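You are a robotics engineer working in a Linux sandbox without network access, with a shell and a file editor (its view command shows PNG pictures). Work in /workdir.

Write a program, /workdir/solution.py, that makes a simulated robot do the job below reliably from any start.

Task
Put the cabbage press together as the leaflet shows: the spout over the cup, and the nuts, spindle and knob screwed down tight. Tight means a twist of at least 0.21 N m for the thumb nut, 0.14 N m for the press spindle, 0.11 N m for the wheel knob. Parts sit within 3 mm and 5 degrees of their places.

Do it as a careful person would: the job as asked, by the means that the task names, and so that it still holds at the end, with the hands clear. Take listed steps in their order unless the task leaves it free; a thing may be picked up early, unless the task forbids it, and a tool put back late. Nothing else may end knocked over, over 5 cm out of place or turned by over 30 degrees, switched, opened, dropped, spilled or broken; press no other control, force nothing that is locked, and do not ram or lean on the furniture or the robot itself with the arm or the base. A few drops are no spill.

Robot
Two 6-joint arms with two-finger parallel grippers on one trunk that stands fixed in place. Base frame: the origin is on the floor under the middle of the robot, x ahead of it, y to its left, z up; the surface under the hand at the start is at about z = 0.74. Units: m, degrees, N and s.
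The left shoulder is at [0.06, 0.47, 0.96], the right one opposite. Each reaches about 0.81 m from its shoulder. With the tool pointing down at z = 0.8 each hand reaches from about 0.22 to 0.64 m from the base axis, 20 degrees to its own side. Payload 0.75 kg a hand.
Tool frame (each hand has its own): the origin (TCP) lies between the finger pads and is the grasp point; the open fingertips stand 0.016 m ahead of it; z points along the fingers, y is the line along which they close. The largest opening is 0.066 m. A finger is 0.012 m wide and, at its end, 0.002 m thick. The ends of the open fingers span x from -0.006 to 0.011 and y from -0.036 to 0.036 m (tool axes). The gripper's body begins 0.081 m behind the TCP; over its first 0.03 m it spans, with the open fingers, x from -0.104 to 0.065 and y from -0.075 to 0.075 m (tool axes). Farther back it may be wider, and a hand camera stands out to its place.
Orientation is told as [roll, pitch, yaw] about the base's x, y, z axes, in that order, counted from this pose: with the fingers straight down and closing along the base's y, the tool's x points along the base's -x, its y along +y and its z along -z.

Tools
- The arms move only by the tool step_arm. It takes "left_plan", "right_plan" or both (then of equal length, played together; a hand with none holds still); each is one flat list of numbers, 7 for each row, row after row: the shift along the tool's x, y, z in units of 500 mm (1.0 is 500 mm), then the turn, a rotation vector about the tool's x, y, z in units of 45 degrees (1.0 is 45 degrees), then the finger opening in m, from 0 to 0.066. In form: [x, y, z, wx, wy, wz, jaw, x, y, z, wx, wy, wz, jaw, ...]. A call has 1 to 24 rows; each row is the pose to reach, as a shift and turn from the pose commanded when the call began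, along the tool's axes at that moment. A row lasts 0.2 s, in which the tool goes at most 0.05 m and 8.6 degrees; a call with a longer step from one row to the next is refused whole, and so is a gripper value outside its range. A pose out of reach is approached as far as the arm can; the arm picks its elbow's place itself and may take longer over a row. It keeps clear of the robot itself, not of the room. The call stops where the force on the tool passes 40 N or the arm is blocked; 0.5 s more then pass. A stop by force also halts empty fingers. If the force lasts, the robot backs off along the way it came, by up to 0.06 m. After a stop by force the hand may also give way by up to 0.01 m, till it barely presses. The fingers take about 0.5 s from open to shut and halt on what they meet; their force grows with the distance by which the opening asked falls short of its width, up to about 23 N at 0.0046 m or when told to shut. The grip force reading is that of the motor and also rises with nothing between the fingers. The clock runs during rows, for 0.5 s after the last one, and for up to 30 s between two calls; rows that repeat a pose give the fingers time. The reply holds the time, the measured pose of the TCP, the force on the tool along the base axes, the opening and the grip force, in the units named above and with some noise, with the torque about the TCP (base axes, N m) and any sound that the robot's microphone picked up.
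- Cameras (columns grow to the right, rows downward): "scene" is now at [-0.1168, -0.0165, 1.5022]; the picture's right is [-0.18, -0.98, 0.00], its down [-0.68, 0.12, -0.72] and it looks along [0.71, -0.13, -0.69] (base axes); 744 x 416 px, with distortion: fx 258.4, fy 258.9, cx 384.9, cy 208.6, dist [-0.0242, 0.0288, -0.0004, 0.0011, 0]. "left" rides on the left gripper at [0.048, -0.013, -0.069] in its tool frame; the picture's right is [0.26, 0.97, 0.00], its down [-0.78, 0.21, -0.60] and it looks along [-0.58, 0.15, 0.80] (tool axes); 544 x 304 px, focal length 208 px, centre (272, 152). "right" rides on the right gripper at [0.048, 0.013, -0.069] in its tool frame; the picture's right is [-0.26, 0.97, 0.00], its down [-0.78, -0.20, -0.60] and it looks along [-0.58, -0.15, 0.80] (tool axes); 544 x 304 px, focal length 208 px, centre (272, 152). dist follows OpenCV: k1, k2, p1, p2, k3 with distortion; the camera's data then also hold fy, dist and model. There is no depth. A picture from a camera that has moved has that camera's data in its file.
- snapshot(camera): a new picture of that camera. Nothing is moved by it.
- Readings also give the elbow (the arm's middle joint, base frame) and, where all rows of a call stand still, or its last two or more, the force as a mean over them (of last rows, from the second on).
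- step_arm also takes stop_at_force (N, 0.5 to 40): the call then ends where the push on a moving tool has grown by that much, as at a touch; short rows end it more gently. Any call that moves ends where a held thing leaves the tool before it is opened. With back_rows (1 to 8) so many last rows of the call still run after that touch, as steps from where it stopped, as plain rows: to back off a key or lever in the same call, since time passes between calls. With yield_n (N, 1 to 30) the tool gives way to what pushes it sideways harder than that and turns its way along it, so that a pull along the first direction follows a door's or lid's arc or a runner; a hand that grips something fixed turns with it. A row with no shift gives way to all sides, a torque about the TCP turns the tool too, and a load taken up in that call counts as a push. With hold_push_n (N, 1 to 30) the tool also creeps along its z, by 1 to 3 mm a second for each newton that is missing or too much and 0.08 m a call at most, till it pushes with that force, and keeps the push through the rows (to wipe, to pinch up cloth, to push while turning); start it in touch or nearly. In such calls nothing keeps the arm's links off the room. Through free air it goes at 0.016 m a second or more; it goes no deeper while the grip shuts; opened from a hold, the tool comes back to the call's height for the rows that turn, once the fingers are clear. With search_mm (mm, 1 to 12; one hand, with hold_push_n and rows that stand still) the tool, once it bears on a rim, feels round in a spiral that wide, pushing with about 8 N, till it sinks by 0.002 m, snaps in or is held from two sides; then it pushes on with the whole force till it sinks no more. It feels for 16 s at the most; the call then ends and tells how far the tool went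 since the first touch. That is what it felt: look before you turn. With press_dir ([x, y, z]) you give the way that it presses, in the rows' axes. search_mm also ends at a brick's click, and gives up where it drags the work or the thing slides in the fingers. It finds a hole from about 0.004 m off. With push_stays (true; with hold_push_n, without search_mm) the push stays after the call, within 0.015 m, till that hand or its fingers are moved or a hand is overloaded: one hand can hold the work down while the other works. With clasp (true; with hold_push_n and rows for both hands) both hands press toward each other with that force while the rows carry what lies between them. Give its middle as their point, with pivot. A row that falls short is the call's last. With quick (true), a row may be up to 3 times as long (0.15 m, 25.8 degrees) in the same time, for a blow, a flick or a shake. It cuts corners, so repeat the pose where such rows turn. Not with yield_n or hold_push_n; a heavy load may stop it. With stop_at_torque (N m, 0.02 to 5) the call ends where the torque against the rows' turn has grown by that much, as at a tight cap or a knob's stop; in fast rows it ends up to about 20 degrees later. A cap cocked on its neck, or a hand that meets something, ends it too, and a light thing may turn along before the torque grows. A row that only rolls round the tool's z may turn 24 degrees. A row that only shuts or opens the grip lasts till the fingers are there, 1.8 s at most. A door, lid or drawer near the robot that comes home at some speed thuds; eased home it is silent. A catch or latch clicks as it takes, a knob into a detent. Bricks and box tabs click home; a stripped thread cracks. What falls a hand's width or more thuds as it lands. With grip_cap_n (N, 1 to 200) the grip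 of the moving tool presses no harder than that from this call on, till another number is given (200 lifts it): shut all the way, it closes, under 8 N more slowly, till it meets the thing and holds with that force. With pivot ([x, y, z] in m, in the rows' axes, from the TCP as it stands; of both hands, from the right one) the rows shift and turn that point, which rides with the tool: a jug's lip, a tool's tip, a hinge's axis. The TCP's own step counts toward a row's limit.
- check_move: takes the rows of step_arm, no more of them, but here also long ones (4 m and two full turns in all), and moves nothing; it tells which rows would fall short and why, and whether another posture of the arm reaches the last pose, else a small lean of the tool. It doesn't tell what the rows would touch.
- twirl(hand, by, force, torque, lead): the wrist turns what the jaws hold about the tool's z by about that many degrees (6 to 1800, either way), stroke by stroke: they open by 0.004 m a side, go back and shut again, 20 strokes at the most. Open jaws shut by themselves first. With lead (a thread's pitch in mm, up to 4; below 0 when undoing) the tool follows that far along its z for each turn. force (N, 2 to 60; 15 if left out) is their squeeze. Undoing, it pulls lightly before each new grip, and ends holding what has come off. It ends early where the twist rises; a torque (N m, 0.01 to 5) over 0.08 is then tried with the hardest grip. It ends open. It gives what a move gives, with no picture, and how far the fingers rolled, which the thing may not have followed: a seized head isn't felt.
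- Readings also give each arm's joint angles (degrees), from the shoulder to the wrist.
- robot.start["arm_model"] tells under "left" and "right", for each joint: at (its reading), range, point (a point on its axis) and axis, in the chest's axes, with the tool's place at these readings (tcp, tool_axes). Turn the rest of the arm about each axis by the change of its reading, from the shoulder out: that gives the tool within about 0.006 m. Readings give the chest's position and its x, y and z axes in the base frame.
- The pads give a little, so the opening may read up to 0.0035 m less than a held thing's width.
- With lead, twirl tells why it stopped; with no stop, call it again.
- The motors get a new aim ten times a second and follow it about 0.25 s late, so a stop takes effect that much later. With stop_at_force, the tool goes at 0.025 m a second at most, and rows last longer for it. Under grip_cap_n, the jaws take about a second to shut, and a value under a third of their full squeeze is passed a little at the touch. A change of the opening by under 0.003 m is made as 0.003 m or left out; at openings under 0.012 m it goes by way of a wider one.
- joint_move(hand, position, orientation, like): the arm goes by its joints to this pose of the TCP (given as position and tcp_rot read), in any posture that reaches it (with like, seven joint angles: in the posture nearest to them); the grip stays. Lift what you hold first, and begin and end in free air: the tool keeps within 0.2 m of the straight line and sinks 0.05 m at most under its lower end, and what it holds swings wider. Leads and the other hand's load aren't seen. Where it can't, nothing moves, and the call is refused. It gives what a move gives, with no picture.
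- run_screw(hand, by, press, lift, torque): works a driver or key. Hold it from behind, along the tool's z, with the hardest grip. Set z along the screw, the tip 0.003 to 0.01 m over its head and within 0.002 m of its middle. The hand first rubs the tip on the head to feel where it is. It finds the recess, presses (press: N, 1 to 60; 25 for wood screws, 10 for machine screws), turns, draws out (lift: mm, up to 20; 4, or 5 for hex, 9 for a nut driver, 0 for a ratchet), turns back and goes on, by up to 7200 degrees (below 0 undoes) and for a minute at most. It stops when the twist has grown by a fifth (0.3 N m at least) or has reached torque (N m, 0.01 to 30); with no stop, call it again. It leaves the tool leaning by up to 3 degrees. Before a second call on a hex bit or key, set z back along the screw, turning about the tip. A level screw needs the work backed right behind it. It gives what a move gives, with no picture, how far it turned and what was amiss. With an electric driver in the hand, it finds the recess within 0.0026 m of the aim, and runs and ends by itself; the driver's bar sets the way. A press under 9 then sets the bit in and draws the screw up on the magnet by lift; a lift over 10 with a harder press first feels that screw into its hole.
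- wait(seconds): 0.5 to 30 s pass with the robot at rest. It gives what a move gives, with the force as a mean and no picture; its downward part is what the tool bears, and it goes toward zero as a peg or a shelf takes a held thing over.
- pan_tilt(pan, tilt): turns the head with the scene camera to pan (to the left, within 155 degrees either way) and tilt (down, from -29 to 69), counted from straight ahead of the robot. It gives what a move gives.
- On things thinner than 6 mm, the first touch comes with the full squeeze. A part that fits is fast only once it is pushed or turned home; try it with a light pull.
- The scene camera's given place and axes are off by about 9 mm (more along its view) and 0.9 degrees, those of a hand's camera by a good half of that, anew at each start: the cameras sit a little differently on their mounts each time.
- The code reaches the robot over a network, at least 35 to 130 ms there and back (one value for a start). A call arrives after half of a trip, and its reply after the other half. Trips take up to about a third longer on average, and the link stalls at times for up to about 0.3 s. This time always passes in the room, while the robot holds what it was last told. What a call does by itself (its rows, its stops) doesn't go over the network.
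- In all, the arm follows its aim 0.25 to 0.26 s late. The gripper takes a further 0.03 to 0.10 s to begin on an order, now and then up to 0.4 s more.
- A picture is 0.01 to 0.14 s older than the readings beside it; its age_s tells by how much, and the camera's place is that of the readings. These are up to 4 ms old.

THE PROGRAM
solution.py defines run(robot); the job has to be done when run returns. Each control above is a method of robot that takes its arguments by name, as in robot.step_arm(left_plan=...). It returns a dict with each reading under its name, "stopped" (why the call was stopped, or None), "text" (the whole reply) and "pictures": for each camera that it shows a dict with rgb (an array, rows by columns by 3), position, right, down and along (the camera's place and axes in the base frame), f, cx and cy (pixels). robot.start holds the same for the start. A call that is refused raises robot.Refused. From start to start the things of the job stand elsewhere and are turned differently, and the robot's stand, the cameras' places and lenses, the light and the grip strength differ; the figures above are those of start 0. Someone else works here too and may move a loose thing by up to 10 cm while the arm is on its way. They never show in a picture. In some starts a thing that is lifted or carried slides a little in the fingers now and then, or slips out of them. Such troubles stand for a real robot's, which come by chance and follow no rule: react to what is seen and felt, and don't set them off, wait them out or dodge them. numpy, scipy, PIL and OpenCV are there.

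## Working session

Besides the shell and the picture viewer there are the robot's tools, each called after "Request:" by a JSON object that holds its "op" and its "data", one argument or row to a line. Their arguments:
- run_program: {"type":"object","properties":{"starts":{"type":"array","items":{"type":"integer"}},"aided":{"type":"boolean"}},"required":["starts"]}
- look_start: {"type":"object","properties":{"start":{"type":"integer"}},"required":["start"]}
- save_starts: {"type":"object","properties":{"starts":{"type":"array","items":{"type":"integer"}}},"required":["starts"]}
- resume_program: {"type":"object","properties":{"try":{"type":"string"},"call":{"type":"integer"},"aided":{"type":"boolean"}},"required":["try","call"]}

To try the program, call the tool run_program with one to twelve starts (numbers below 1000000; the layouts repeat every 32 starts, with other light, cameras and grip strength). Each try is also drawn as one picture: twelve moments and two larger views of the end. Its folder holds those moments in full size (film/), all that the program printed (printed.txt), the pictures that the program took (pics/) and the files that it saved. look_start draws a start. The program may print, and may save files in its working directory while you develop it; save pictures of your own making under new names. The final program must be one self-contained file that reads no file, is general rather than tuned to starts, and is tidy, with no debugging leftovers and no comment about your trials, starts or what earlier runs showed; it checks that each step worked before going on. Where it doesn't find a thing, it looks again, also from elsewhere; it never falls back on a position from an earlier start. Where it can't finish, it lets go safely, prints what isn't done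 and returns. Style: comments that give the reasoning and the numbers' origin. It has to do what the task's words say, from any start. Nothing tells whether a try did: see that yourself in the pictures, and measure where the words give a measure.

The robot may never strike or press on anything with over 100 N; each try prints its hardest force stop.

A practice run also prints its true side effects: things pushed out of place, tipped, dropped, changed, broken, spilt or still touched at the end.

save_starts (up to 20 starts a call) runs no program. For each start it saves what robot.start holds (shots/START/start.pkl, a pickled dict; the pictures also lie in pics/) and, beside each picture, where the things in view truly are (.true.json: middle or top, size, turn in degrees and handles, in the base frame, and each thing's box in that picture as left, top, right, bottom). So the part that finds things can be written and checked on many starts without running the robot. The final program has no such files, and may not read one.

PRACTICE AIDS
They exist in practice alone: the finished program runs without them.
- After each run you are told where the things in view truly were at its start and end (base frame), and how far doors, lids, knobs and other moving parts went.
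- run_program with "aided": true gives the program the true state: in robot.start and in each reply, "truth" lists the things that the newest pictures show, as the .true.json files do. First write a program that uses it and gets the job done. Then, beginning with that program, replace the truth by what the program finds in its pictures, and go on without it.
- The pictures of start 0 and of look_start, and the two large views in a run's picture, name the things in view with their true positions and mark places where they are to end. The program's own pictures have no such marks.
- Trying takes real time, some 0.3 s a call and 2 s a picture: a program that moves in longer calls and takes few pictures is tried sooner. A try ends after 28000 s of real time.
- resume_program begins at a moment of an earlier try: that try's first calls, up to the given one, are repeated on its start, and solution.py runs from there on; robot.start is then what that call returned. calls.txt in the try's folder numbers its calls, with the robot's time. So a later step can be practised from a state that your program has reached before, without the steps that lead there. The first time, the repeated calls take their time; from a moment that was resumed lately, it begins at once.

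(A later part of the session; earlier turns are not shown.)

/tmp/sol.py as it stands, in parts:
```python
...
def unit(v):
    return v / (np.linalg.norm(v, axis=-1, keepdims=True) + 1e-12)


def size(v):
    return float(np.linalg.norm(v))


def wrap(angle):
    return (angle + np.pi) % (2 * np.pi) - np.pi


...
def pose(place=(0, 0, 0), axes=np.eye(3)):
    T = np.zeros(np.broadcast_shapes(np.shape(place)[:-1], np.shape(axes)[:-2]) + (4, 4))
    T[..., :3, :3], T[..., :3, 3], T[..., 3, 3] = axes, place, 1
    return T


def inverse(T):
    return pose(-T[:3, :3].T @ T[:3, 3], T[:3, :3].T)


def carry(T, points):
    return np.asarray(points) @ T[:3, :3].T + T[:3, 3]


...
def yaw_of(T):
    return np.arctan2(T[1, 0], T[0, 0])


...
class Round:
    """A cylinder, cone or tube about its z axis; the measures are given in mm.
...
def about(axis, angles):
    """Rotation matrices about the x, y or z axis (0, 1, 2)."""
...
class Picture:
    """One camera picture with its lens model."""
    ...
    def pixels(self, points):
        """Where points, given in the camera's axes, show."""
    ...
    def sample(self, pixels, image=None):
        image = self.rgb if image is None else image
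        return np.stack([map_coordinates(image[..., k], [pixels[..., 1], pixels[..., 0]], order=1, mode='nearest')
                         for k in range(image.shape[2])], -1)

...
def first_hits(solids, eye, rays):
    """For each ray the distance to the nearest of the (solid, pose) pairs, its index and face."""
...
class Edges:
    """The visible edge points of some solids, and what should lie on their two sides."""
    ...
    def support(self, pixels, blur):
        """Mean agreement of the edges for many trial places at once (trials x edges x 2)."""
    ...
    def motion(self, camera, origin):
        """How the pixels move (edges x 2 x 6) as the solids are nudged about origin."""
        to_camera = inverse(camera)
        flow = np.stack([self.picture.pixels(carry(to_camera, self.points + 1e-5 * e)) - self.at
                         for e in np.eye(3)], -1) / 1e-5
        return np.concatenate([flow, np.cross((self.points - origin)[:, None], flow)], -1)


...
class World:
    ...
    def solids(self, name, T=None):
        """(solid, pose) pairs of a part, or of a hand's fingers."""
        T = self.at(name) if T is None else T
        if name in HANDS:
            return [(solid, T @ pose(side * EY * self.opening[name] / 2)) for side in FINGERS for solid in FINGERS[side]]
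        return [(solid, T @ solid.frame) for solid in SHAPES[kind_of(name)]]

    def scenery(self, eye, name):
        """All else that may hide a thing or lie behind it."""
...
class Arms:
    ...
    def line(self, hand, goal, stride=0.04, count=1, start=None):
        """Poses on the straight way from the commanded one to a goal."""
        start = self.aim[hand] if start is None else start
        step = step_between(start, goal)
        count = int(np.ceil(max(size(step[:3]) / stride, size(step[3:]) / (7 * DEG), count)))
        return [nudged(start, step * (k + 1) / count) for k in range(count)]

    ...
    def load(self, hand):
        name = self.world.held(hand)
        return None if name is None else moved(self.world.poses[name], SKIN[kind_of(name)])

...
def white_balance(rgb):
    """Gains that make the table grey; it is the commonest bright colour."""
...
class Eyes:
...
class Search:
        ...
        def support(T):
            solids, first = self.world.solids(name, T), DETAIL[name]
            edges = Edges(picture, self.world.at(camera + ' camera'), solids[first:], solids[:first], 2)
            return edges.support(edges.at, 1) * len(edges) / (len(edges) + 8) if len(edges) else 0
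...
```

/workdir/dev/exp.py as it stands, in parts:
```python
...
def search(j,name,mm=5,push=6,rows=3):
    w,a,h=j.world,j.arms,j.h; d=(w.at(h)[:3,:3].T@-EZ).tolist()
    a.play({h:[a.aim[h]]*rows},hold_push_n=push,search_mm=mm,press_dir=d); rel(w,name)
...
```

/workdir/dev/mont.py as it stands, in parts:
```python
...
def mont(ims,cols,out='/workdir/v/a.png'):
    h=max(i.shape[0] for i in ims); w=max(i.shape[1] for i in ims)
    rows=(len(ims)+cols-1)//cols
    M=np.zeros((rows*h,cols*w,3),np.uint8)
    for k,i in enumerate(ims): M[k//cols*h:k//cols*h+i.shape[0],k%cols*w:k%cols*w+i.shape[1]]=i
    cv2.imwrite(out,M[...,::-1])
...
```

View /workdir/v/a.png

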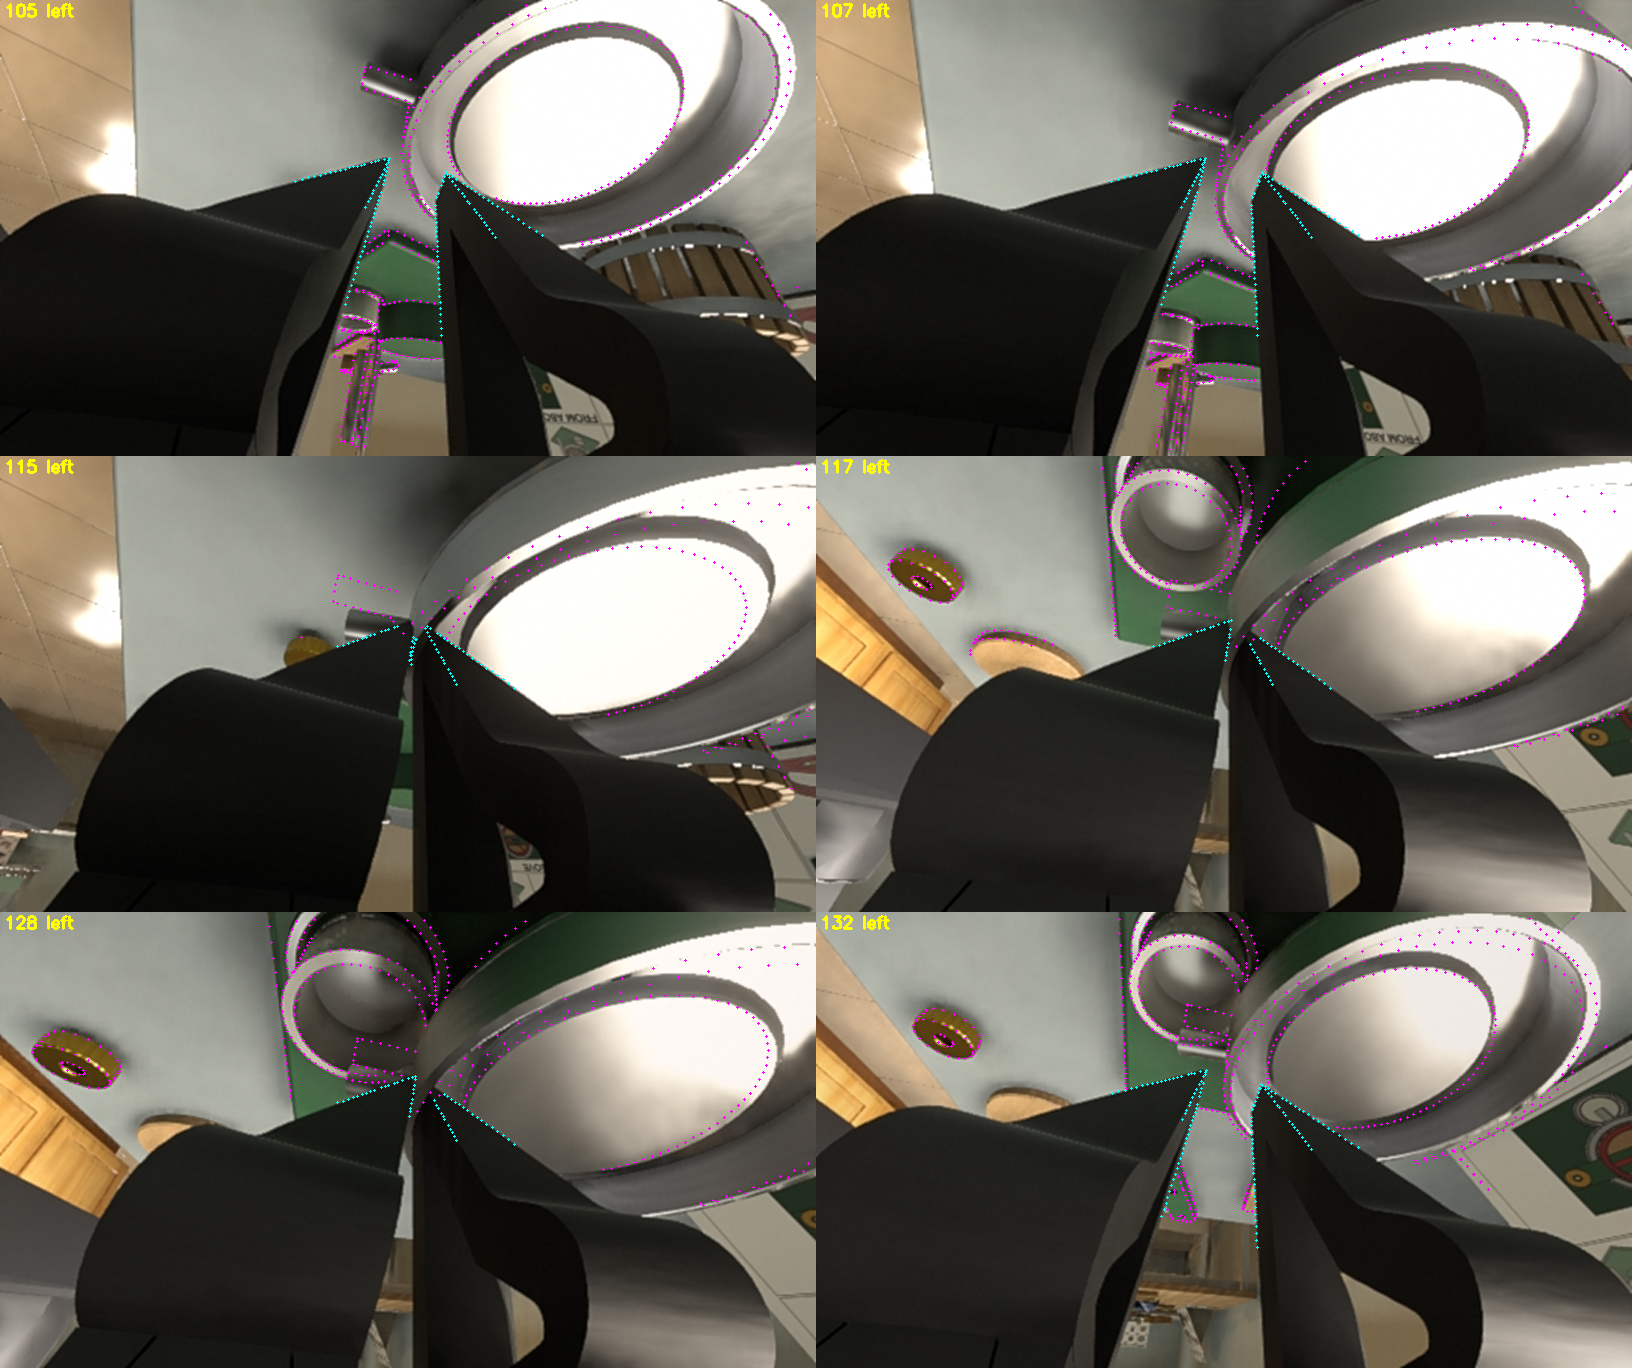

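```bash
cd /workdir/dev; cat > spout.py <<'E'
"""spout.py RUN [STARTS]: the yaw that a search for the spout gives in each hand picture, against the truth"""
import sys,glob,re; from show import *
def profile(w,cam,pic,T,yaws):
    out=[]; others=w.scenery(cam+' camera','pan')
    for y in yaws:
        s=w.solids('pan',T@pose(axes=about(2,y*DEG)))
        e=Edges(pic,w.at(cam+' camera'),s[3:],s[:3]+others,2)
        out.append((e.support(e.at,1) if len(e) else 0,len(e)))
    return np.array(out)
if __name__=='__main__':
  rows=[]
  for d in sorted(glob.glob(f'/workdir/runs/{sys.argv[1]}_*')):
    if sys.argv[2:] and d.split('start')[1] not in sys.argv[2:]: continue
    run=d.split('/')[-1]; n=0; ks=[]; on=False
    for l in open(d+'/log.txt'):
        m=re.match(r'\s+#(\d+) ',l)
        if m: n=int(m[1])
        if l.startswith('ACTION'): on=l.split()[2]=='pan'
        if on and re.search('picture (left|right)',l): ks.append(n)
    for k in ks:
        w,cam,shot,truth=load(run,k); t={x['name']:x for x in truth}
        if 'juice pan' not in t: continue
        pic=Picture(shot,white_balance(shot['rgb']))
        e=Eyes.__new__(Eyes); e.world=w; S['quiet']=True
        f=e.fit(cam,pic,'pan'); T=w.at('pan'); yaws=np.arange(-16,16.1,1)
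        p=profile(w,cam,pic,T,yaws); sc=p[:,0]*p[:,1]/(p[:,1]+8); b=sc.argmax()
        err=wrap((t['juice pan']['yaw']-90)*DEG-yaw_of(T))/DEG
        print(run[-3:],k,cam[0],w.parents['pan'],f'q{f.quality:.2f} true{err:+.1f} best{yaws[b]:+.0f} s={sc[b]:.2f} n={p[b,1]:.0f} at0={sc[16]:.2f} attrue={np.interp(err,yaws,sc):.2f} med={np.median(sc):.2f}','  MISS'*int(abs(yaws[b]-err)>2.5))
E
export OMP_NUM_THREADS=1 OPENBLAS_NUM_THREADS=1; time python3 spout.py 059
```

```text
216 120 l None q0.86 true-2.4 best-2 s=0.48 n=32 at0=0.19 attrue=0.42 med=0.11 
216 122 l None q0.80 true-2.4 best-2 s=0.49 n=33 at0=0.14 attrue=0.36 med=0.09 
216 127 l None q0.40 true-3.6 best-4 s=0.25 n=31 at0=0.19 attrue=0.21 med=0.09 
216 130 l left q0.84 true-1.8 best+0 s=0.49 n=32 at0=0.49 attrue=0.26 med=0.09 
216 133 l left q0.78 true-1.5 best-1 s=0.28 n=33 at0=0.14 attrue=0.24 med=0.05 
216 137 l left q0.83 true-2.0 best+3 s=0.45 n=26 at0=0.29 attrue=0.34 med=0.09   MISS
216 141 l left q0.84 true-1.1 best+4 s=0.49 n=23 at0=0.39 attrue=0.38 med=0.12   MISS
216 145 l None q0.93 true-0.2 best+0 s=0.51 n=31 at0=0.51 attrue=0.47 med=0.22 
217 105 l None q0.88 true-2.8 best+0 s=0.57 n=35 at0=0.57 attrue=0.41 med=0.18   MISS
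217 107 l None q0.82 true-2.8 best+1 s=0.52 n=36 at0=0.46 attrue=0.46 med=0.22   MISS
217 112 l None q0.34 true+8.2 best+2 s=0.59 n=32 at0=0.28 attrue=0.23 med=0.25   MISS
217 115 l left q0.83 true+9.6 best+9 s=0.41 n=27 at0=0.30 attrue=0.41 med=0.14 
217 117 l left q0.78 true+9.6 best+9 s=0.26 n=25 at0=0.10 attrue=0.20 med=0.06 
217 122 l left q0.78 true+9.9 best+9 s=0.28 n=25 at0=0.10 attrue=0.20 med=0.05 
217 126 l left q0.77 true+9.0 best+0 s=0.27 n=38 at0=0.27 attrue=0.23 med=0.09   MISS
217 128 l left q0.79 true+9.8 best+0 s=0.28 n=40 at0=0.28 attrue=0.16 med=0.08   MISS
217 132 l None q0.78 true+7.6 best+12 s=0.35 n=34 at0=0.25 attrue=0.10 med=0.12   MISS
218 104 l None q0.90 true-0.9 best-1 s=0.43 n=30 at0=0.42 attrue=0.43 med=0.09 
218 106 l None q0.81 true-0.8 best+0 s=0.46 n=32 at0=0.46 attrue=0.29 med=0.16 
218 108 l None q0.46 true-0.8 best-1 s=0.33 n=28 at0=0.29 attrue=0.32 med=0.11 
218 111 l left q0.74 true+2.7 best+0 s=0.55 n=32 at0=0.55 attrue=0.46 med=0.17   MISS
218 113 l left q0.66 true+3.0 best+5 s=0.41 n=18 at0=0.31 attrue=0.33 med=0.09 
218 117 l left q0.74 true+3.2 best+0 s=0.37 n=31 at0=0.37 attrue=0.32 med=0.13   MISS
218 123 l left q0.64 true+2.7 best+5 s=0.39 n=18 at0=0.26 attrue=0.31 med=0.14 
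218 128 l left q0.65 true+3.1 best+5 s=0.40 n=18 at0=0.24 attrue=0.31 med=0.11 
218 132 l None q0.88 true+2.8 best+8 s=0.42 n=29 at0=0.39 attrue=0.40 med=0.16   MISS
219 134 l None q0.91 true-3.3 best-2 s=0.43 n=21 at0=0.32 attrue=0.20 med=0.18 
219 137 l None q0.88 true-3.3 best-1 s=0.43 n=7 at0=0.28 attrue=0.34 med=0.13 
219 139 l None q0.86 true-3.2 best+0 s=0.39 n=7 at0=0.39 attrue=0.24 med=0.17   MISS
219 142 l left q0.81 true-4.2 best-14 s=0.05 n=19 at0=0.00 attrue=0.00 med=0.00   MISS
219 144 l left q0.84 true-3.6 best-11 s=0.23 n=12 at0=0.00 attrue=0.00 med=0.00   MISS
219 146 l left q0.84 true-4.0 best-15 s=0.25 n=21 at0=0.00 attrue=0.00 med=0.00   MISS
219 150 l left q0.81 true-3.3 best-15 s=0.22 n=23 at0=0.00 attrue=0.00 med=0.00   MISS
219 154 l None q0.94 true-2.9 best-3 s=0.46 n=30 at0=0.37 attrue=0.45 med=0.20 
220 86 l None q0.84 true+1.7 best+3 s=0.49 n=32 at0=0.29 attrue=0.35 med=0.13 
220 89 l None q0.73 true+1.5 best+3 s=0.44 n=29 at0=0.30 attrue=0.29 med=0.15 
220 92 l None q0.38 true+1.5 best+1 s=0.42 n=21 at0=0.40 attrue=0.31 med=0.13 
220 95 l left q0.68 true+6.9 best+7 s=0.45 n=21 at0=0.25 attrue=0.43 med=0.02 
220 97 l left q0.79 true+7.1 best+8 s=0.23 n=20 at0=0.22 attrue=0.19 med=0.10 
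220 102 l left q0.80 true+6.7 best+0 s=0.26 n=35 at0=0.26 attrue=0.21 med=0.09   MISS
220 106 l left q0.78 true+8.1 best+8 s=0.37 n=22 at0=0.28 attrue=0.35 med=0.11 
220 111 l left q0.76 true+8.9 best+9 s=0.27 n=20 at0=0.17 attrue=0.27 med=0.09 
220 115 l None q0.71 true+5.8 best+9 s=0.26 n=30 at0=0.19 attrue=0.10 med=0.11   MISS
220 117 l None q0.68 true+6.0 best-12 s=0.21 n=22 at0=0.14 attrue=0.11 med=0.12   MISS
220 119 r None q0.70 true+6.2 best+5 s=0.56 n=26 at0=0.18 attrue=0.42 med=0.22 
221 107 l None q0.82 true-0.2 best-7 s=0.35 n=16 at0=0.26 attrue=0.25 med=0.06   MISS
221 109 l None q0.86 true-0.1 best-7 s=0.26 n=14 at0=0.24 attrue=0.23 med=0.04   MISS
221 113 l None q0.67 true-0.2 best-10 s=0.10 n=12 at0=0.02 attrue=0.02 med=0.04   MISS
221 116 l left q0.97 true-0.1 best+0 s=0.21 n=6 at0=0.21 attrue=0.19 med=0.01 
221 118 l left q0.73 true-3.3 best+16 s=0.22 n=39 at0=0.14 attrue=0.10 med=0.05   MISS
221 120 l left q0.74 true-3.5 best+15 s=0.20 n=39 at0=0.08 attrue=0.06 med=0.05   MISS
221 126 l left q0.74 true-4.0 best+16 s=0.24 n=39 at0=0.04 attrue=0.09 med=0.02   MISS
221 130 l None q0.68 true-4.9 best-12 s=0.41 n=19 at0=0.24 attrue=0.37 med=0.18   MISS
222 133 l None q0.89 true+0.8 best+2 s=0.44 n=28 at0=0.24 attrue=0.39 med=0.17 
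222 135 l None q0.91 true+0.6 best+1 s=0.51 n=33 at0=0.42 attrue=0.47 med=0.17 
222 140 l None q0.44 true-0.4 best+2 s=0.40 n=26 at0=0.19 attrue=0.14 med=0.10 
222 143 l left q0.94 true-1.5 best+0 s=0.58 n=22 at0=0.58 attrue=0.39 med=0.01 
222 146 l left q0.85 true-1.9 best+5 s=0.44 n=34 at0=0.34 attrue=0.43 med=0.14   MISS
222 150 l left q0.82 true-1.8 best-2 s=0.42 n=19 at0=0.22 attrue=0.38 med=0.11 
222 157 l left q0.81 true-0.6 best-2 s=0.42 n=14 at0=0.25 attrue=0.35 med=0.13 
222 161 l None q0.87 true-1.1 best+0 s=0.49 n=29 at0=0.49 attrue=0.33 med=0.27 
223 203 l None q0.83 true-1.3 best+0 s=0.22 n=10 at0=0.22 attrue=0.14 med=0.08 
223 205 l None q0.80 true-1.3 best+4 s=0.33 n=10 at0=0.20 attrue=0.31 med=0.15   MISS
223 207 l None q0.84 true-1.3 best+4 s=0.47 n=13 at0=0.32 attrue=0.31 med=0.21   MISS
223 210 l left q0.77 true-1.7 best-12 s=0.03 n=21 at0=0.00 attrue=0.00 med=0.00   MISS
223 213 l left q0.83 true-1.4 best-16 s=0.27 n=29 at0=0.00 attrue=0.00 med=0.00   MISS
223 215 l left q0.79 true-2.1 best-13 s=0.23 n=22 at0=0.00 attrue=0.00 med=0.00   MISS
223 221 l left q0.80 true-2.2 best-14 s=0.25 n=25 at0=0.00 attrue=0.00 med=0.00   MISS
223 225 l None q0.95 true-1.5 best+0 s=0.43 n=23 at0=0.43 attrue=0.24 med=0.15 
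224 168 l None q0.86 true+2.0 best+5 s=0.52 n=12 at0=0.03 attrue=0.12 med=0.10   MISS
224 170 l None q0.88 true+2.2 best+6 s=0.52 n=12 at0=0.32 attrue=0.14 med=0.11   MISS
224 172 l None q0.89 true+2.1 best+6 s=0.46 n=16 at0=0.33 attrue=0.24 med=0.19   MISS
224 175 l left q0.83 true+1.5 best+5 s=0.06 n=1 at0=0.00 attrue=0.00 med=0.00   MISS
224 179 l left q0.79 true-0.4 best-14 s=0.16 n=20 at0=0.00 attrue=0.00 med=0.00   MISS
224 181 l left q0.79 true-0.4 best-8 s=0.09 n=4 at0=0.00 attrue=0.00 med=0.00   MISS
224 184 l left q0.73 true-0.2 best-15 s=0.27 n=24 at0=0.00 attrue=0.00 med=0.00   MISS
224 188 l None q0.86 true+0.2 best+8 s=0.34 n=14 at0=0.18 attrue=0.17 med=0.16   MISS
225 95 l None q0.78 true-3.3 best-4 s=0.45 n=16 at0=0.26 attrue=0.27 med=0.08 
225 97 l None q0.90 true-3.2 best-4 s=0.38 n=14 at0=0.22 attrue=0.20 med=0.06 
225 99 l None q0.93 true-4.3 best-7 s=0.37 n=10 at0=0.10 attrue=0.28 med=0.10   MISS
225 102 l left q0.98 true-8.1 best+7 s=0.01 n=28 at0=0.00 attrue=0.00 med=0.00   MISS
225 105 l left q0.99 true-8.0 best+16 s=0.24 n=39 at0=0.02 attrue=0.00 med=0.02   MISS
225 107 l left q0.99 true-7.4 best+16 s=0.23 n=39 at0=0.01 attrue=0.00 med=0.01   MISS
225 110 l left q1.00 true-6.8 best+16 s=0.29 n=38 at0=0.00 attrue=0.00 med=0.00   MISS
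225 114 l left q0.92 true-7.7 best+16 s=0.24 n=38 at0=0.00 attrue=0.00 med=0.00   MISS
225 115 r left q0.83 true-8.3 best+12 s=0.31 n=25 at0=0.20 attrue=0.02 med=0.18   MISS
225 118 l left q0.99 true-7.9 best+16 s=0.21 n=38 at0=0.00 attrue=0.00 med=0.00   MISS
225 119 r left q0.86 true-7.7 best-10 s=0.31 n=17 at0=0.11 attrue=0.26 med=0.15 
225 125 l left q0.95 true-6.9 best+16 s=0.29 n=38 at0=0.00 attrue=0.00 med=0.00   MISS
225 126 r left q0.84 true-7.0 best+16 s=0.24 n=23 at0=0.22 attrue=0.04 med=0.11   MISS
225 130 l None q0.87 true-6.0 best-11 s=0.35 n=16 at0=0.17 attrue=0.19 med=0.09   MISS
225 131 r None q0.77 true-6.7 best+1 s=0.27 n=23 at0=0.22 attrue=0.07 med=0.13   MISS
226 89 l None q0.89 true+0.1 best+0 s=0.48 n=31 at0=0.48 attrue=0.48 med=0.19 
226 91 l None q0.91 true-0.1 best+0 s=0.54 n=33 at0=0.54 attrue=0.50 med=0.19 
226 93 l None q0.49 true+0.3 best+0 s=0.37 n=25 at0=0.37 attrue=0.32 med=0.08 
226 96 l left q0.66 true+3.7 best+7 s=0.29 n=19 at0=0.16 attrue=0.16 med=0.04   MISS
226 99 l left q0.78 true+4.0 best+0 s=0.21 n=39 at0=0.21 attrue=0.03 med=0.06   MISS
226 101 l left q0.68 true+4.5 best+0 s=0.25 n=39 at0=0.25 attrue=0.03 med=0.12   MISS
226 107 l left q0.76 true+4.2 best+5 s=0.35 n=33 at0=0.23 attrue=0.20 med=0.16 
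226 111 l None q0.87 true+5.8 best+11 s=0.45 n=32 at0=0.27 attrue=0.32 med=0.26   MISS
227 152 l None q0.86 true-1.3 best+3 s=0.32 n=19 at0=0.18 attrue=0.18 med=0.10   MISS
227 155 l None q0.81 true-1.3 best+1 s=0.35 n=11 at0=0.27 attrue=0.30 med=0.15 
227 157 l None q0.76 true-1.2 best+2 s=0.47 n=15 at0=0.42 attrue=0.34 med=0.18   MISS
227 160 l left q0.82 true-2.1 best-12 s=0.03 n=24 at0=0.00 attrue=0.00 med=0.00   MISS
227 163 l left q0.84 true-2.1 best-15 s=0.25 n=29 at0=0.00 attrue=0.02 med=0.00   MISS
227 165 l left q0.81 true-2.9 best-7 s=0.21 n=12 at0=0.00 attrue=0.01 med=0.00   MISS
227 169 l left q0.85 true-2.0 best-15 s=0.18 n=30 at0=0.00 attrue=0.00 med=0.00   MISS
227 173 l None q0.90 true-1.2 best+5 s=0.38 n=20 at0=0.28 attrue=0.22 med=0.20   MISS
real	1m56.612s
user	1m51.676s
sys	0m4.636s
```

```bash
cd /workdir/dev; cat > spc.py <<'E'
"""spc.py RUN:N ... crops of the spout, with the model at the true yaw"""
import sys; from show import *
ims=[]
for a in sys.argv[1:]:
    run,k=a.split(':'); w,cam,shot,truth=load(run,int(k)); t={x['name']:x for x in truth}
    pic=Picture(shot,white_balance(shot['rgb'])); e=Eyes.__new__(Eyes); e.world=w; S['quiet']=True
    e.fit(cam,pic,'pan'); T=w.at('pan'); err=wrap((t['juice pan']['yaw']-90)*DEG-yaw_of(T)); T=T@pose(axes=about(2,err))
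    c=pic.pixels(carry(inverse(w.at(cam+' camera')),carry(T,np.array([70,0,8])*MM)))
    s=5; im=cv2.resize(shot['rgb'],None,fx=s,fy=s,interpolation=cv2.INTER_CUBIC); so=w.solids('pan',T)
    ed=Edges(pic,w.at(cam+' camera'),so[3:],so[:3]+w.scenery(cam+' camera','pan'),3)
    for u in ed.at: cv2.circle(im,tuple(((u+0.5)*s-0.5).round().astype(int)),1,(255,0,255),-1)
    im=cv2.getRectSubPix(im,(330,300),tuple(((c+.5)*s).astype(float))); cv2.putText(im,a[-7:],(4,16),0,.55,(255,255,0),2); ims.append(im)
mont(ims,5)
E
export OMP_NUM_THREADS=1 OPENBLAS_NUM_THREADS=1; python3 spc.py 059_start216:{120,145} 059_start217:{105,132} 059_start218:{104,132} 059_start219:{134,154} 059_start220:{86,115,119} 059_start221:{107,130} 059_start222:{133,161} 059_start223:225 059_start224:{168,188} 059_start225:{95,130,131} 059_start226:{89,111} 059_start227:{152,173}
```

```text
(no output)
```

View /workdir/v/a.png

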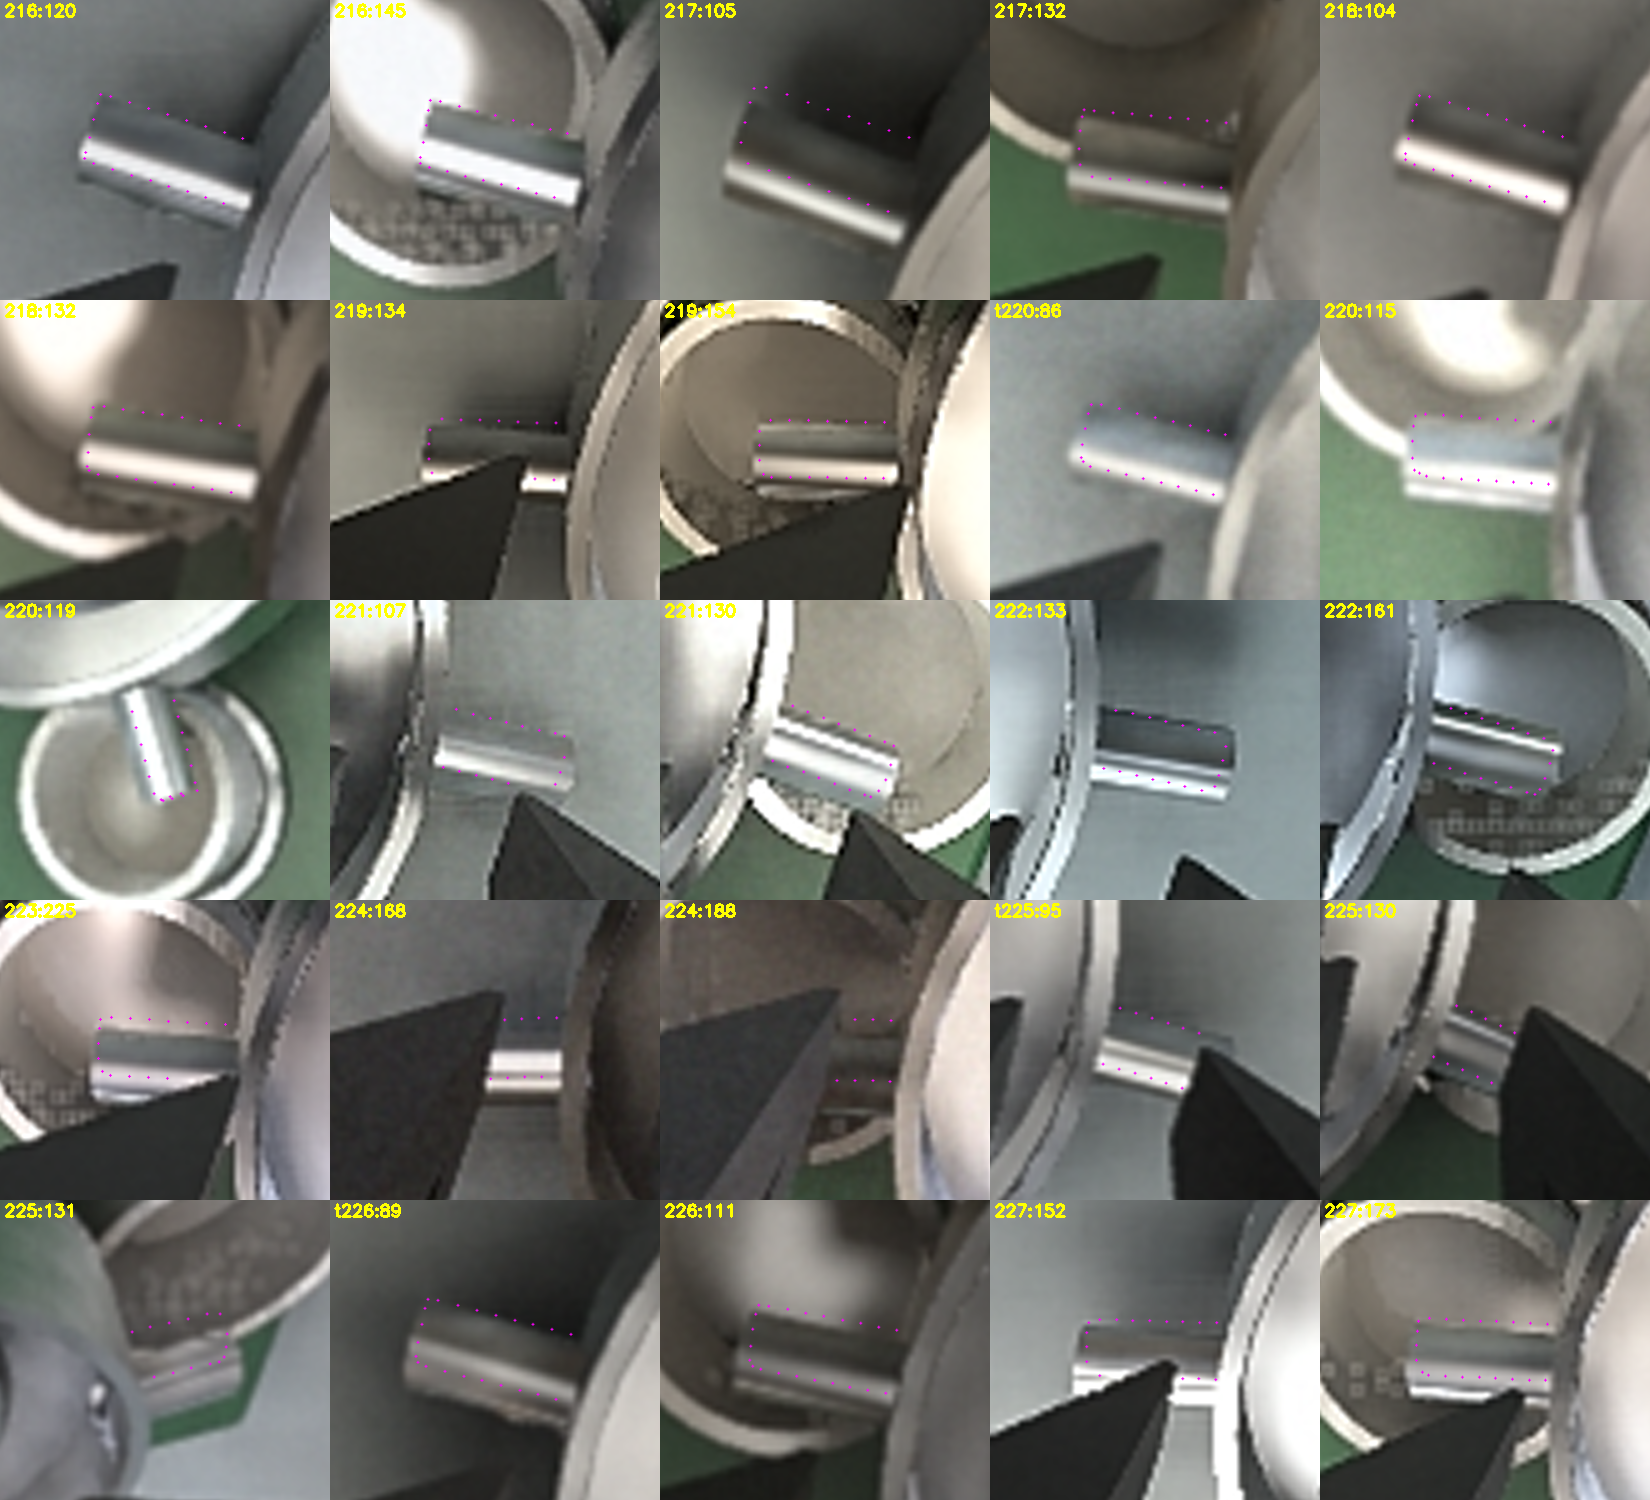

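```bash
cd /workdir/dev; cat > spfit.py <<'E'
import sys,glob,re; from show import *
import itertools
data=[]
for d in sorted(glob.glob('/workdir/runs/059_*')+glob.glob('/workdir/runs/05[0-8]_*')):
    run=d.split('/')[-1]; n=0; ks=[]; on=False
    if not os.path.exists(d+'/log.txt'): continue
    for l in open(d+'/log.txt'):
        m=re.match(r'\s+#(\d+) ',l)
        if m: n=int(m[1])
        if l.startswith('ACTION'): on=l.split()[2]=='pan'
        if on and re.search('picture (left|right)',l): ks.append(n)
    for k in ks:
        try: w,cam,shot,truth=load(run,k)
        except Exception: continue
        t={x['name']:x for x in truth or []}
        if 'juice pan' not in t or 'pan' not in w.poses: continue
        pic=Picture(shot,white_balance(shot['rgb'])); e=Eyes.__new__(Eyes); e.world=w; S['quiet']=True
        f=e.fit(cam,pic,'pan')
        if f.quality<0.6: continue
        T=w.at('pan'); err=wrap((t['juice pan']['yaw']-90)*DEG-yaw_of(T))
        data.append((run,k,cam,w,shot,T,err))
pickle.dump(data,open('/tmp/spout.pkl','wb')); print(len(data))
E
cat > spfit2.py <<'E'
import sys; from show import *
import itertools
data=pickle.load(open('/tmp/spout.pkl','rb'))
P=[]
for run,k,cam,w,shot,T,err in data:
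    if w.parents['pan'] in HANDS and cam==w.parents['pan']: continue
    P.append((Picture(shot,white_balance(shot['rgb'])),w.at(cam+' camera'),T@pose(axes=about(2,err)),w.scenery(cam+' camera','pan')[-14:]+[p for h in HANDS for p in w.solids(h)],w))
print(len(P))
def score(r,z,end,slope=0):
    sp=Round('steel',r,60,end,'ts',at=(0,0,z),axes=ALONG_X); tot=[]
    for pic,cam,T,oth,w in P[::2]:
        body=w.solids('pan',T)[:3]; best=0
        e=Edges(pic,cam,[(sp,T@sp.frame)],body+oth,2)
        if len(e)<15: continue
        mo=e.motion(cam,T[:3,3])[:,:,5]
        tot.append(e.support(e.at+np.array([-1.5,-.75,0,.75,1.5])[:,None,None]*DEG*mo,1).max())
    return np.mean(tot)
for r in (4,4.5,5,5.5):
    print(r,[(z,round(score(r,z,80),3)) for z in (3,4,5,6,7,8)],flush=True)
print([(e,round(score(5,5,e),3)) for e in (78,79,79.5,80,80.5,81,82)])
E
export OMP_NUM_THREADS=1 OPENBLAS_NUM_THREADS=1; time python3 spfit.py; time python3 spfit2.py
```

```text
299
151
4 [(3, np.float64(0.388)), (4, np.float64(0.423)), (5, np.float64(0.449)), (6, np.float64(0.465)), (7, np.float64(0.493)), (8, np.float64(0.511))]
4.5 [(3, np.float64(0.38)), (4, np.float64(0.412)), (5, np.float64(0.432)), (6, np.float64(0.447)), (7, np.float64(0.472)), (8, np.float64(0.498))]
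5 [(3, np.float64(0.378)), (4, np.float64(0.394)), (5, np.float64(0.393)), (6, np.float64(0.417)), (7, np.float64(0.437)), (8, np.float64(0.452))]
5.5 [(3, np.float64(0.369)), (4, np.float64(0.375)), (5, np.float64(0.374)), (6, np.float64(0.384)), (7, np.float64(0.406)), (8, np.float64(0.415))]
[(78, np.float64(0.378)), (79, np.float64(0.388)), (79.5, np.float64(0.4)), (80, np.float64(0.393)), (80.5, np.float64(0.389)), (81, np.float64(0.38)), (82, np.float64(0.366))]
real	5m17.253s
user	5m4.858s
sys	0m11.445s

real	0m12.471s
user	0m11.054s
sys	0m1.366s
```

```bash
cd /workdir/dev; cat > spmine.py <<'E'
"""all pictures in which the seated pan's spout shows, with the true yaw"""
import sys,glob,re; from show import *
out=[]
for d in sorted(glob.glob('/workdir/runs/059_*')+glob.glob('/workdir/runs/05[0-8]_*')+glob.glob('/workdir/runs/04[5-9]_*')):
    run=d.split('/')[-1]
    for f in glob.glob(d+'/w/*.pkl'):
        k=int(f.split('/')[-1][:-4])
        try: w,cam,shot,truth=pickle.load(open(f,'rb'))
        except Exception: continue
        t={x['name']:x for x in truth or []}
        if cam not in HANDS or 'juice pan' not in t or 'pan' not in w.poses or w.parents['pan'] in HANDS: continue
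        w.__dict__.setdefault('lost',set())
        T=w.at('pan'); C=w.at(cam+' camera'); p=carry(T,np.array([72,0,8])*MM); e=carry(inverse(T),C[:3,3])-np.array([72,0,8])*MM
        if size(e)>0.24: continue
        l=carry(inverse(C),p); u=l[:2]/l[2]*208
        if l[2]<0 or abs(u[0])>250 or abs(u[1])>130: continue
        P=carry(T,np.array([[66,0,14],[80,6,10],[80,-6,10],[88,0,10]])*MM); ray=unit(P-C[:3,3])
        dep=first_hits(w.solids('pan')[:3]+w.scenery(cam+' camera','pan'),C[:3,3],ray)[0]
        if (dep<np.linalg.norm(P-C[:3,3],axis=1)-1*MM).any(): continue
        out.append((run,k,w.parents['pan'],size(e),np.degrees(np.arctan2(e[1],e[2])),np.degrees(np.arcsin(e[0]/size(e)))))
pickle.dump(out,open('/tmp/spmine.pkl','wb')); print(len(out))
a=np.array([o[3:] for o in out]); print(np.histogram(np.abs(a[:,1]),[0,10,20,30,45,60,90])[0])
for o in out:
    if abs(o[4])<20: print(o[0],o[1],o[2],*np.round(o[3:],2))
E
export OMP_NUM_THREADS=1 OPENBLAS_NUM_THREADS=1; time python3 spmine.py | head -120
```

```text
538
[ 30  80  83  57  16 272]
054_start103 109 base 0.17 -16.74 -6.2
054_start103 45 None 0.18 12.66 43.52
054_start103 53 None 0.18 12.26 44.11
054_start103 102 base 0.15 -19.68 -6.65
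054_start103 100 base 0.16 -18.77 -7.09
054_start106 179 base 0.18 -15.29 -5.21
054_start106 169 base 0.16 -17.66 -5.42
054_start106 130 None 0.15 19.81 -9.61
054_start106 167 base 0.17 -16.15 -4.82
054_start106 154 None 0.16 18.59 -8.63
054_start106 175 base 0.14 -19.41 -6.21
055_start130 153 base 0.17 -19.95 -9.29
055_start131 157 base 0.21 4.56 -16.81
055_start131 151 base 0.23 4.14 -15.47
055_start131 297 base 0.22 11.89 -16.87
055_start131 292 base 0.24 11.31 -15.24
055_start131 301 base 0.2 13.91 -18.0
055_start131 163 base 0.2 6.62 -14.88
055_start131 306 base 0.23 11.94 -15.47
055_start134 153 base 0.22 -3.12 -17.94
055_start134 149 base 0.23 -3.78 -16.91
055_start134 156 base 0.23 -3.63 -17.46
055_start134 158 base 0.23 -3.57 -17.42
055_start134 175 base 0.2 -5.59 -16.37
055_start135 158 base 0.17 -13.86 -5.82
055_start135 154 base 0.13 -18.39 -7.66
055_start135 148 base 0.16 -15.18 -6.05
055_start135 150 base 0.15 -16.64 -6.88
057_start172 226 base 0.16 11.4 -9.4
057_start172 217 base 0.15 12.68 -9.07
057_start172 219 base 0.15 12.82 -10.28
057_start172 175 None 0.14 -19.38 -1.92
057_start172 100 None 0.14 -18.25 -2.59
057_start172 202 None 0.14 -17.46 -5.12
057_start172 634 base 0.24 3.12 -8.65
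057_start172 649 base 0.24 2.32 -7.38
057_start172 222 base 0.13 14.92 -12.34
057_start173 120 None 0.15 18.47 -12.34
057_start173 136 base 0.15 -19.31 -6.23
057_start173 93 None 0.15 19.64 -10.1
057_start173 134 base 0.16 -17.35 -4.92
057_start173 143 base 0.17 -16.95 -4.97
057_start174 991 base 0.22 -6.74 -9.53
057_start174 987 base 0.24 -6.46 -8.86
057_start175 694 base 0.24 -0.12 2.77
057_start175 768 base 0.24 -2.37 -7.54
057_start175 771 base 0.22 -2.3 -7.93
057_start175 240 base 0.17 -19.78 -9.38
057_start175 252 base 0.19 -18.22 -9.09
057_start178 466 base 0.24 15.34 16.6
057_start178 264 None 0.15 19.98 -12.92
057_start178 1182 base 0.21 11.59 6.69
057_start178 376 base 0.23 -2.14 41.45
057_start179 171 base 0.17 12.04 -9.59
057_start179 167 base 0.13 15.47 -12.14
057_start179 164 base 0.15 13.79 -10.31
057_start179 162 base 0.16 12.16 -8.87
057_start180 145 None 0.13 -17.98 1.2
057_start180 167 None 0.13 -18.6 0.39
057_start181 658 base 0.21 -12.49 10.02
057_start182 139 base 0.17 -15.34 -5.82
057_start182 99 None 0.14 -19.02 -1.32
057_start182 130 base 0.16 -15.7 -5.58
057_start182 132 base 0.14 -18.86 -6.37
057_start182 135 base 0.13 -19.97 -7.37
057_start183 311 base 0.21 -14.59 -14.55
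058_start187 56 None 0.18 -5.27 13.38
058_start190 105 None 0.19 13.57 5.18
058_start191 68 None 0.18 -9.32 -12.13
059_start216 120 None 0.14 -19.41 0.97
059_start216 387 base 0.22 16.13 -15.96
059_start216 166 base 0.13 11.11 -10.59
059_start216 374 base 0.2 17.41 -17.16
059_start216 158 base 0.15 9.11 -8.25
059_start216 145 None 0.14 -18.28 0.69
059_start216 382 base 0.19 18.57 -18.59
059_start216 170 base 0.16 8.67 -8.36
059_start216 379 base 0.19 18.01 -17.83
059_start216 163 base 0.14 9.87 -9.42
059_start217 668 base 0.23 -8.78 -10.09
059_start217 193 base 0.17 -14.68 -5.93
059_start217 183 base 0.15 -19.04 -6.51
059_start217 73 None 0.18 -8.42 11.84
059_start217 181 base 0.16 -17.36 -5.01
059_start218 670 base 0.24 -8.02 -8.58
059_start218 673 base 0.22 -7.48 -9.12
059_start218 104 None 0.14 -18.82 -0.45
059_start220 133 base 0.16 3.16 -2.95
059_start220 145 base 0.17 3.58 -4.28
059_start220 119 None 0.2 19.53 3.03
059_start220 141 base 0.13 5.08 -5.4
059_start220 135 base 0.14 4.25 -3.92
059_start221 107 None 0.15 12.41 -9.69
059_start221 130 None 0.15 11.52 -9.95
059_start222 161 None 0.16 18.2 -9.13
059_start222 106 None 0.19 15.69 3.95
059_start223 732 base 0.24 17.32 -13.18
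059_start224 406 base 0.22 17.4 -18.21
059_start224 802 base 0.24 15.67 -14.18
059_start224 365 base 0.2 18.52 -19.89
059_start224 390 base 0.21 17.19 -19.89
059_start224 357 base 0.22 17.54 -18.26
059_start224 415 base 0.23 16.66 -17.47
059_start224 410 base 0.2 19.34 -20.4
059_start224 386 base 0.24 14.33 -16.27
059_start224 388 base 0.22 15.65 -18.19
059_start226 636 base 0.23 -5.65 -9.42
059_start226 89 None 0.14 -19.31 -0.88
059_start226 111 None 0.14 -17.38 -2.71
059_start227 374 base 0.19 19.9 -17.9
real	0m12.858s
user	0m9.440s
sys	0m0.970s
```

```bash
cd /workdir/dev; cat > sprect.py <<'E'
import sys,glob,re; from show import *
out=pickle.load(open('/tmp/spmine.pkl','rb')); D=[]
for run,k,par,far,side,ahead in out:
    if abs(side)>50 or far>0.2: continue
    w,cam,shot,truth=load(run,k); t={x['name']:x for x in truth}
    pic=Picture(shot,white_balance(shot['rgb'])); e=Eyes.__new__(Eyes); e.world=w; S['quiet']=True
    try:
        if par=='base' or w.at('pan')[2,3]>0.77: e.fit(cam,pic,'base')
        f=e.fit(cam,pic,'pan')
    except Exception as x: continue
    if f.quality<0.55: continue
    T=w.at('pan'); err=wrap((t['juice pan']['yaw']-90)*DEG-yaw_of(T))
    if 'press base' in t: err=wrap((t['juice pan']['yaw']-t['press base']['yaw'])*DEG+np.pi+yaw_of(w.at('base'))-yaw_of(T))
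    D.append(dict(run=run,k=k,far=far,side=side,ahead=ahead,shot=shot,C=w.at(cam+' camera'),T=T@pose(axes=about(2,err)),err=err,seated=T[2,3]>0.77,others=w.solids('pan')[:3]+w.scenery(cam+' camera','pan')))
pickle.dump(D,open('/tmp/sprect.pkl','wb')); print(len(D))
E
cat > sprect2.py <<'E'
import sys; from show import *
D=pickle.load(open('/tmp/sprect.pkl','rb'))
def rect(d,z0=8,res=.25):
    pic=Picture(d['shot']); e=carry(inverse(d['T']),d['C'][:3,3])-np.array([72,0,z0])*MM
    v=unit(np.cross(e,EX)); v*=np.sign(v[1]); U,V=np.meshgrid(np.arange(58,92,res),np.arange(-14,14.01,res))
    P=(U[...,None]*EX+V[...,None]*v+z0*EZ)*MM
    return pic.sample(pic.pixels(carry(inverse(d['C'])@d['T'],P.reshape(-1,3))).reshape(*U.shape,2))
if __name__=='__main__':
    seen={}; ims=[]
    for d in sorted(D,key=lambda d:d['side']):
        key=(d['run'],d['seated'],round(d['side']/10))
        if key in seen: continue
        seen[key]=1; im=(np.clip(rect(d),0,1)**.8*255).astype(np.uint8).copy()
        for y in (-5,5): cv2.line(im,(92,int((y+14)*4)),(104,int((y+14)*4)),(255,0,255),1)
        cv2.putText(im,f"{d['run'][-3:]} {d['side']:.0f} {d['ahead']:.0f}",(2,10),0,.38,(255,255,0),1); ims.append(im)
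    print(len(ims)); mont(ims,12)
E
export OMP_NUM_THREADS=1 OPENBLAS_NUM_THREADS=1; time python3 sprect.py; python3 sprect2.py
```

```text
188
109
real	0m41.982s
user	0m40.244s
sys	0m1.571s
```

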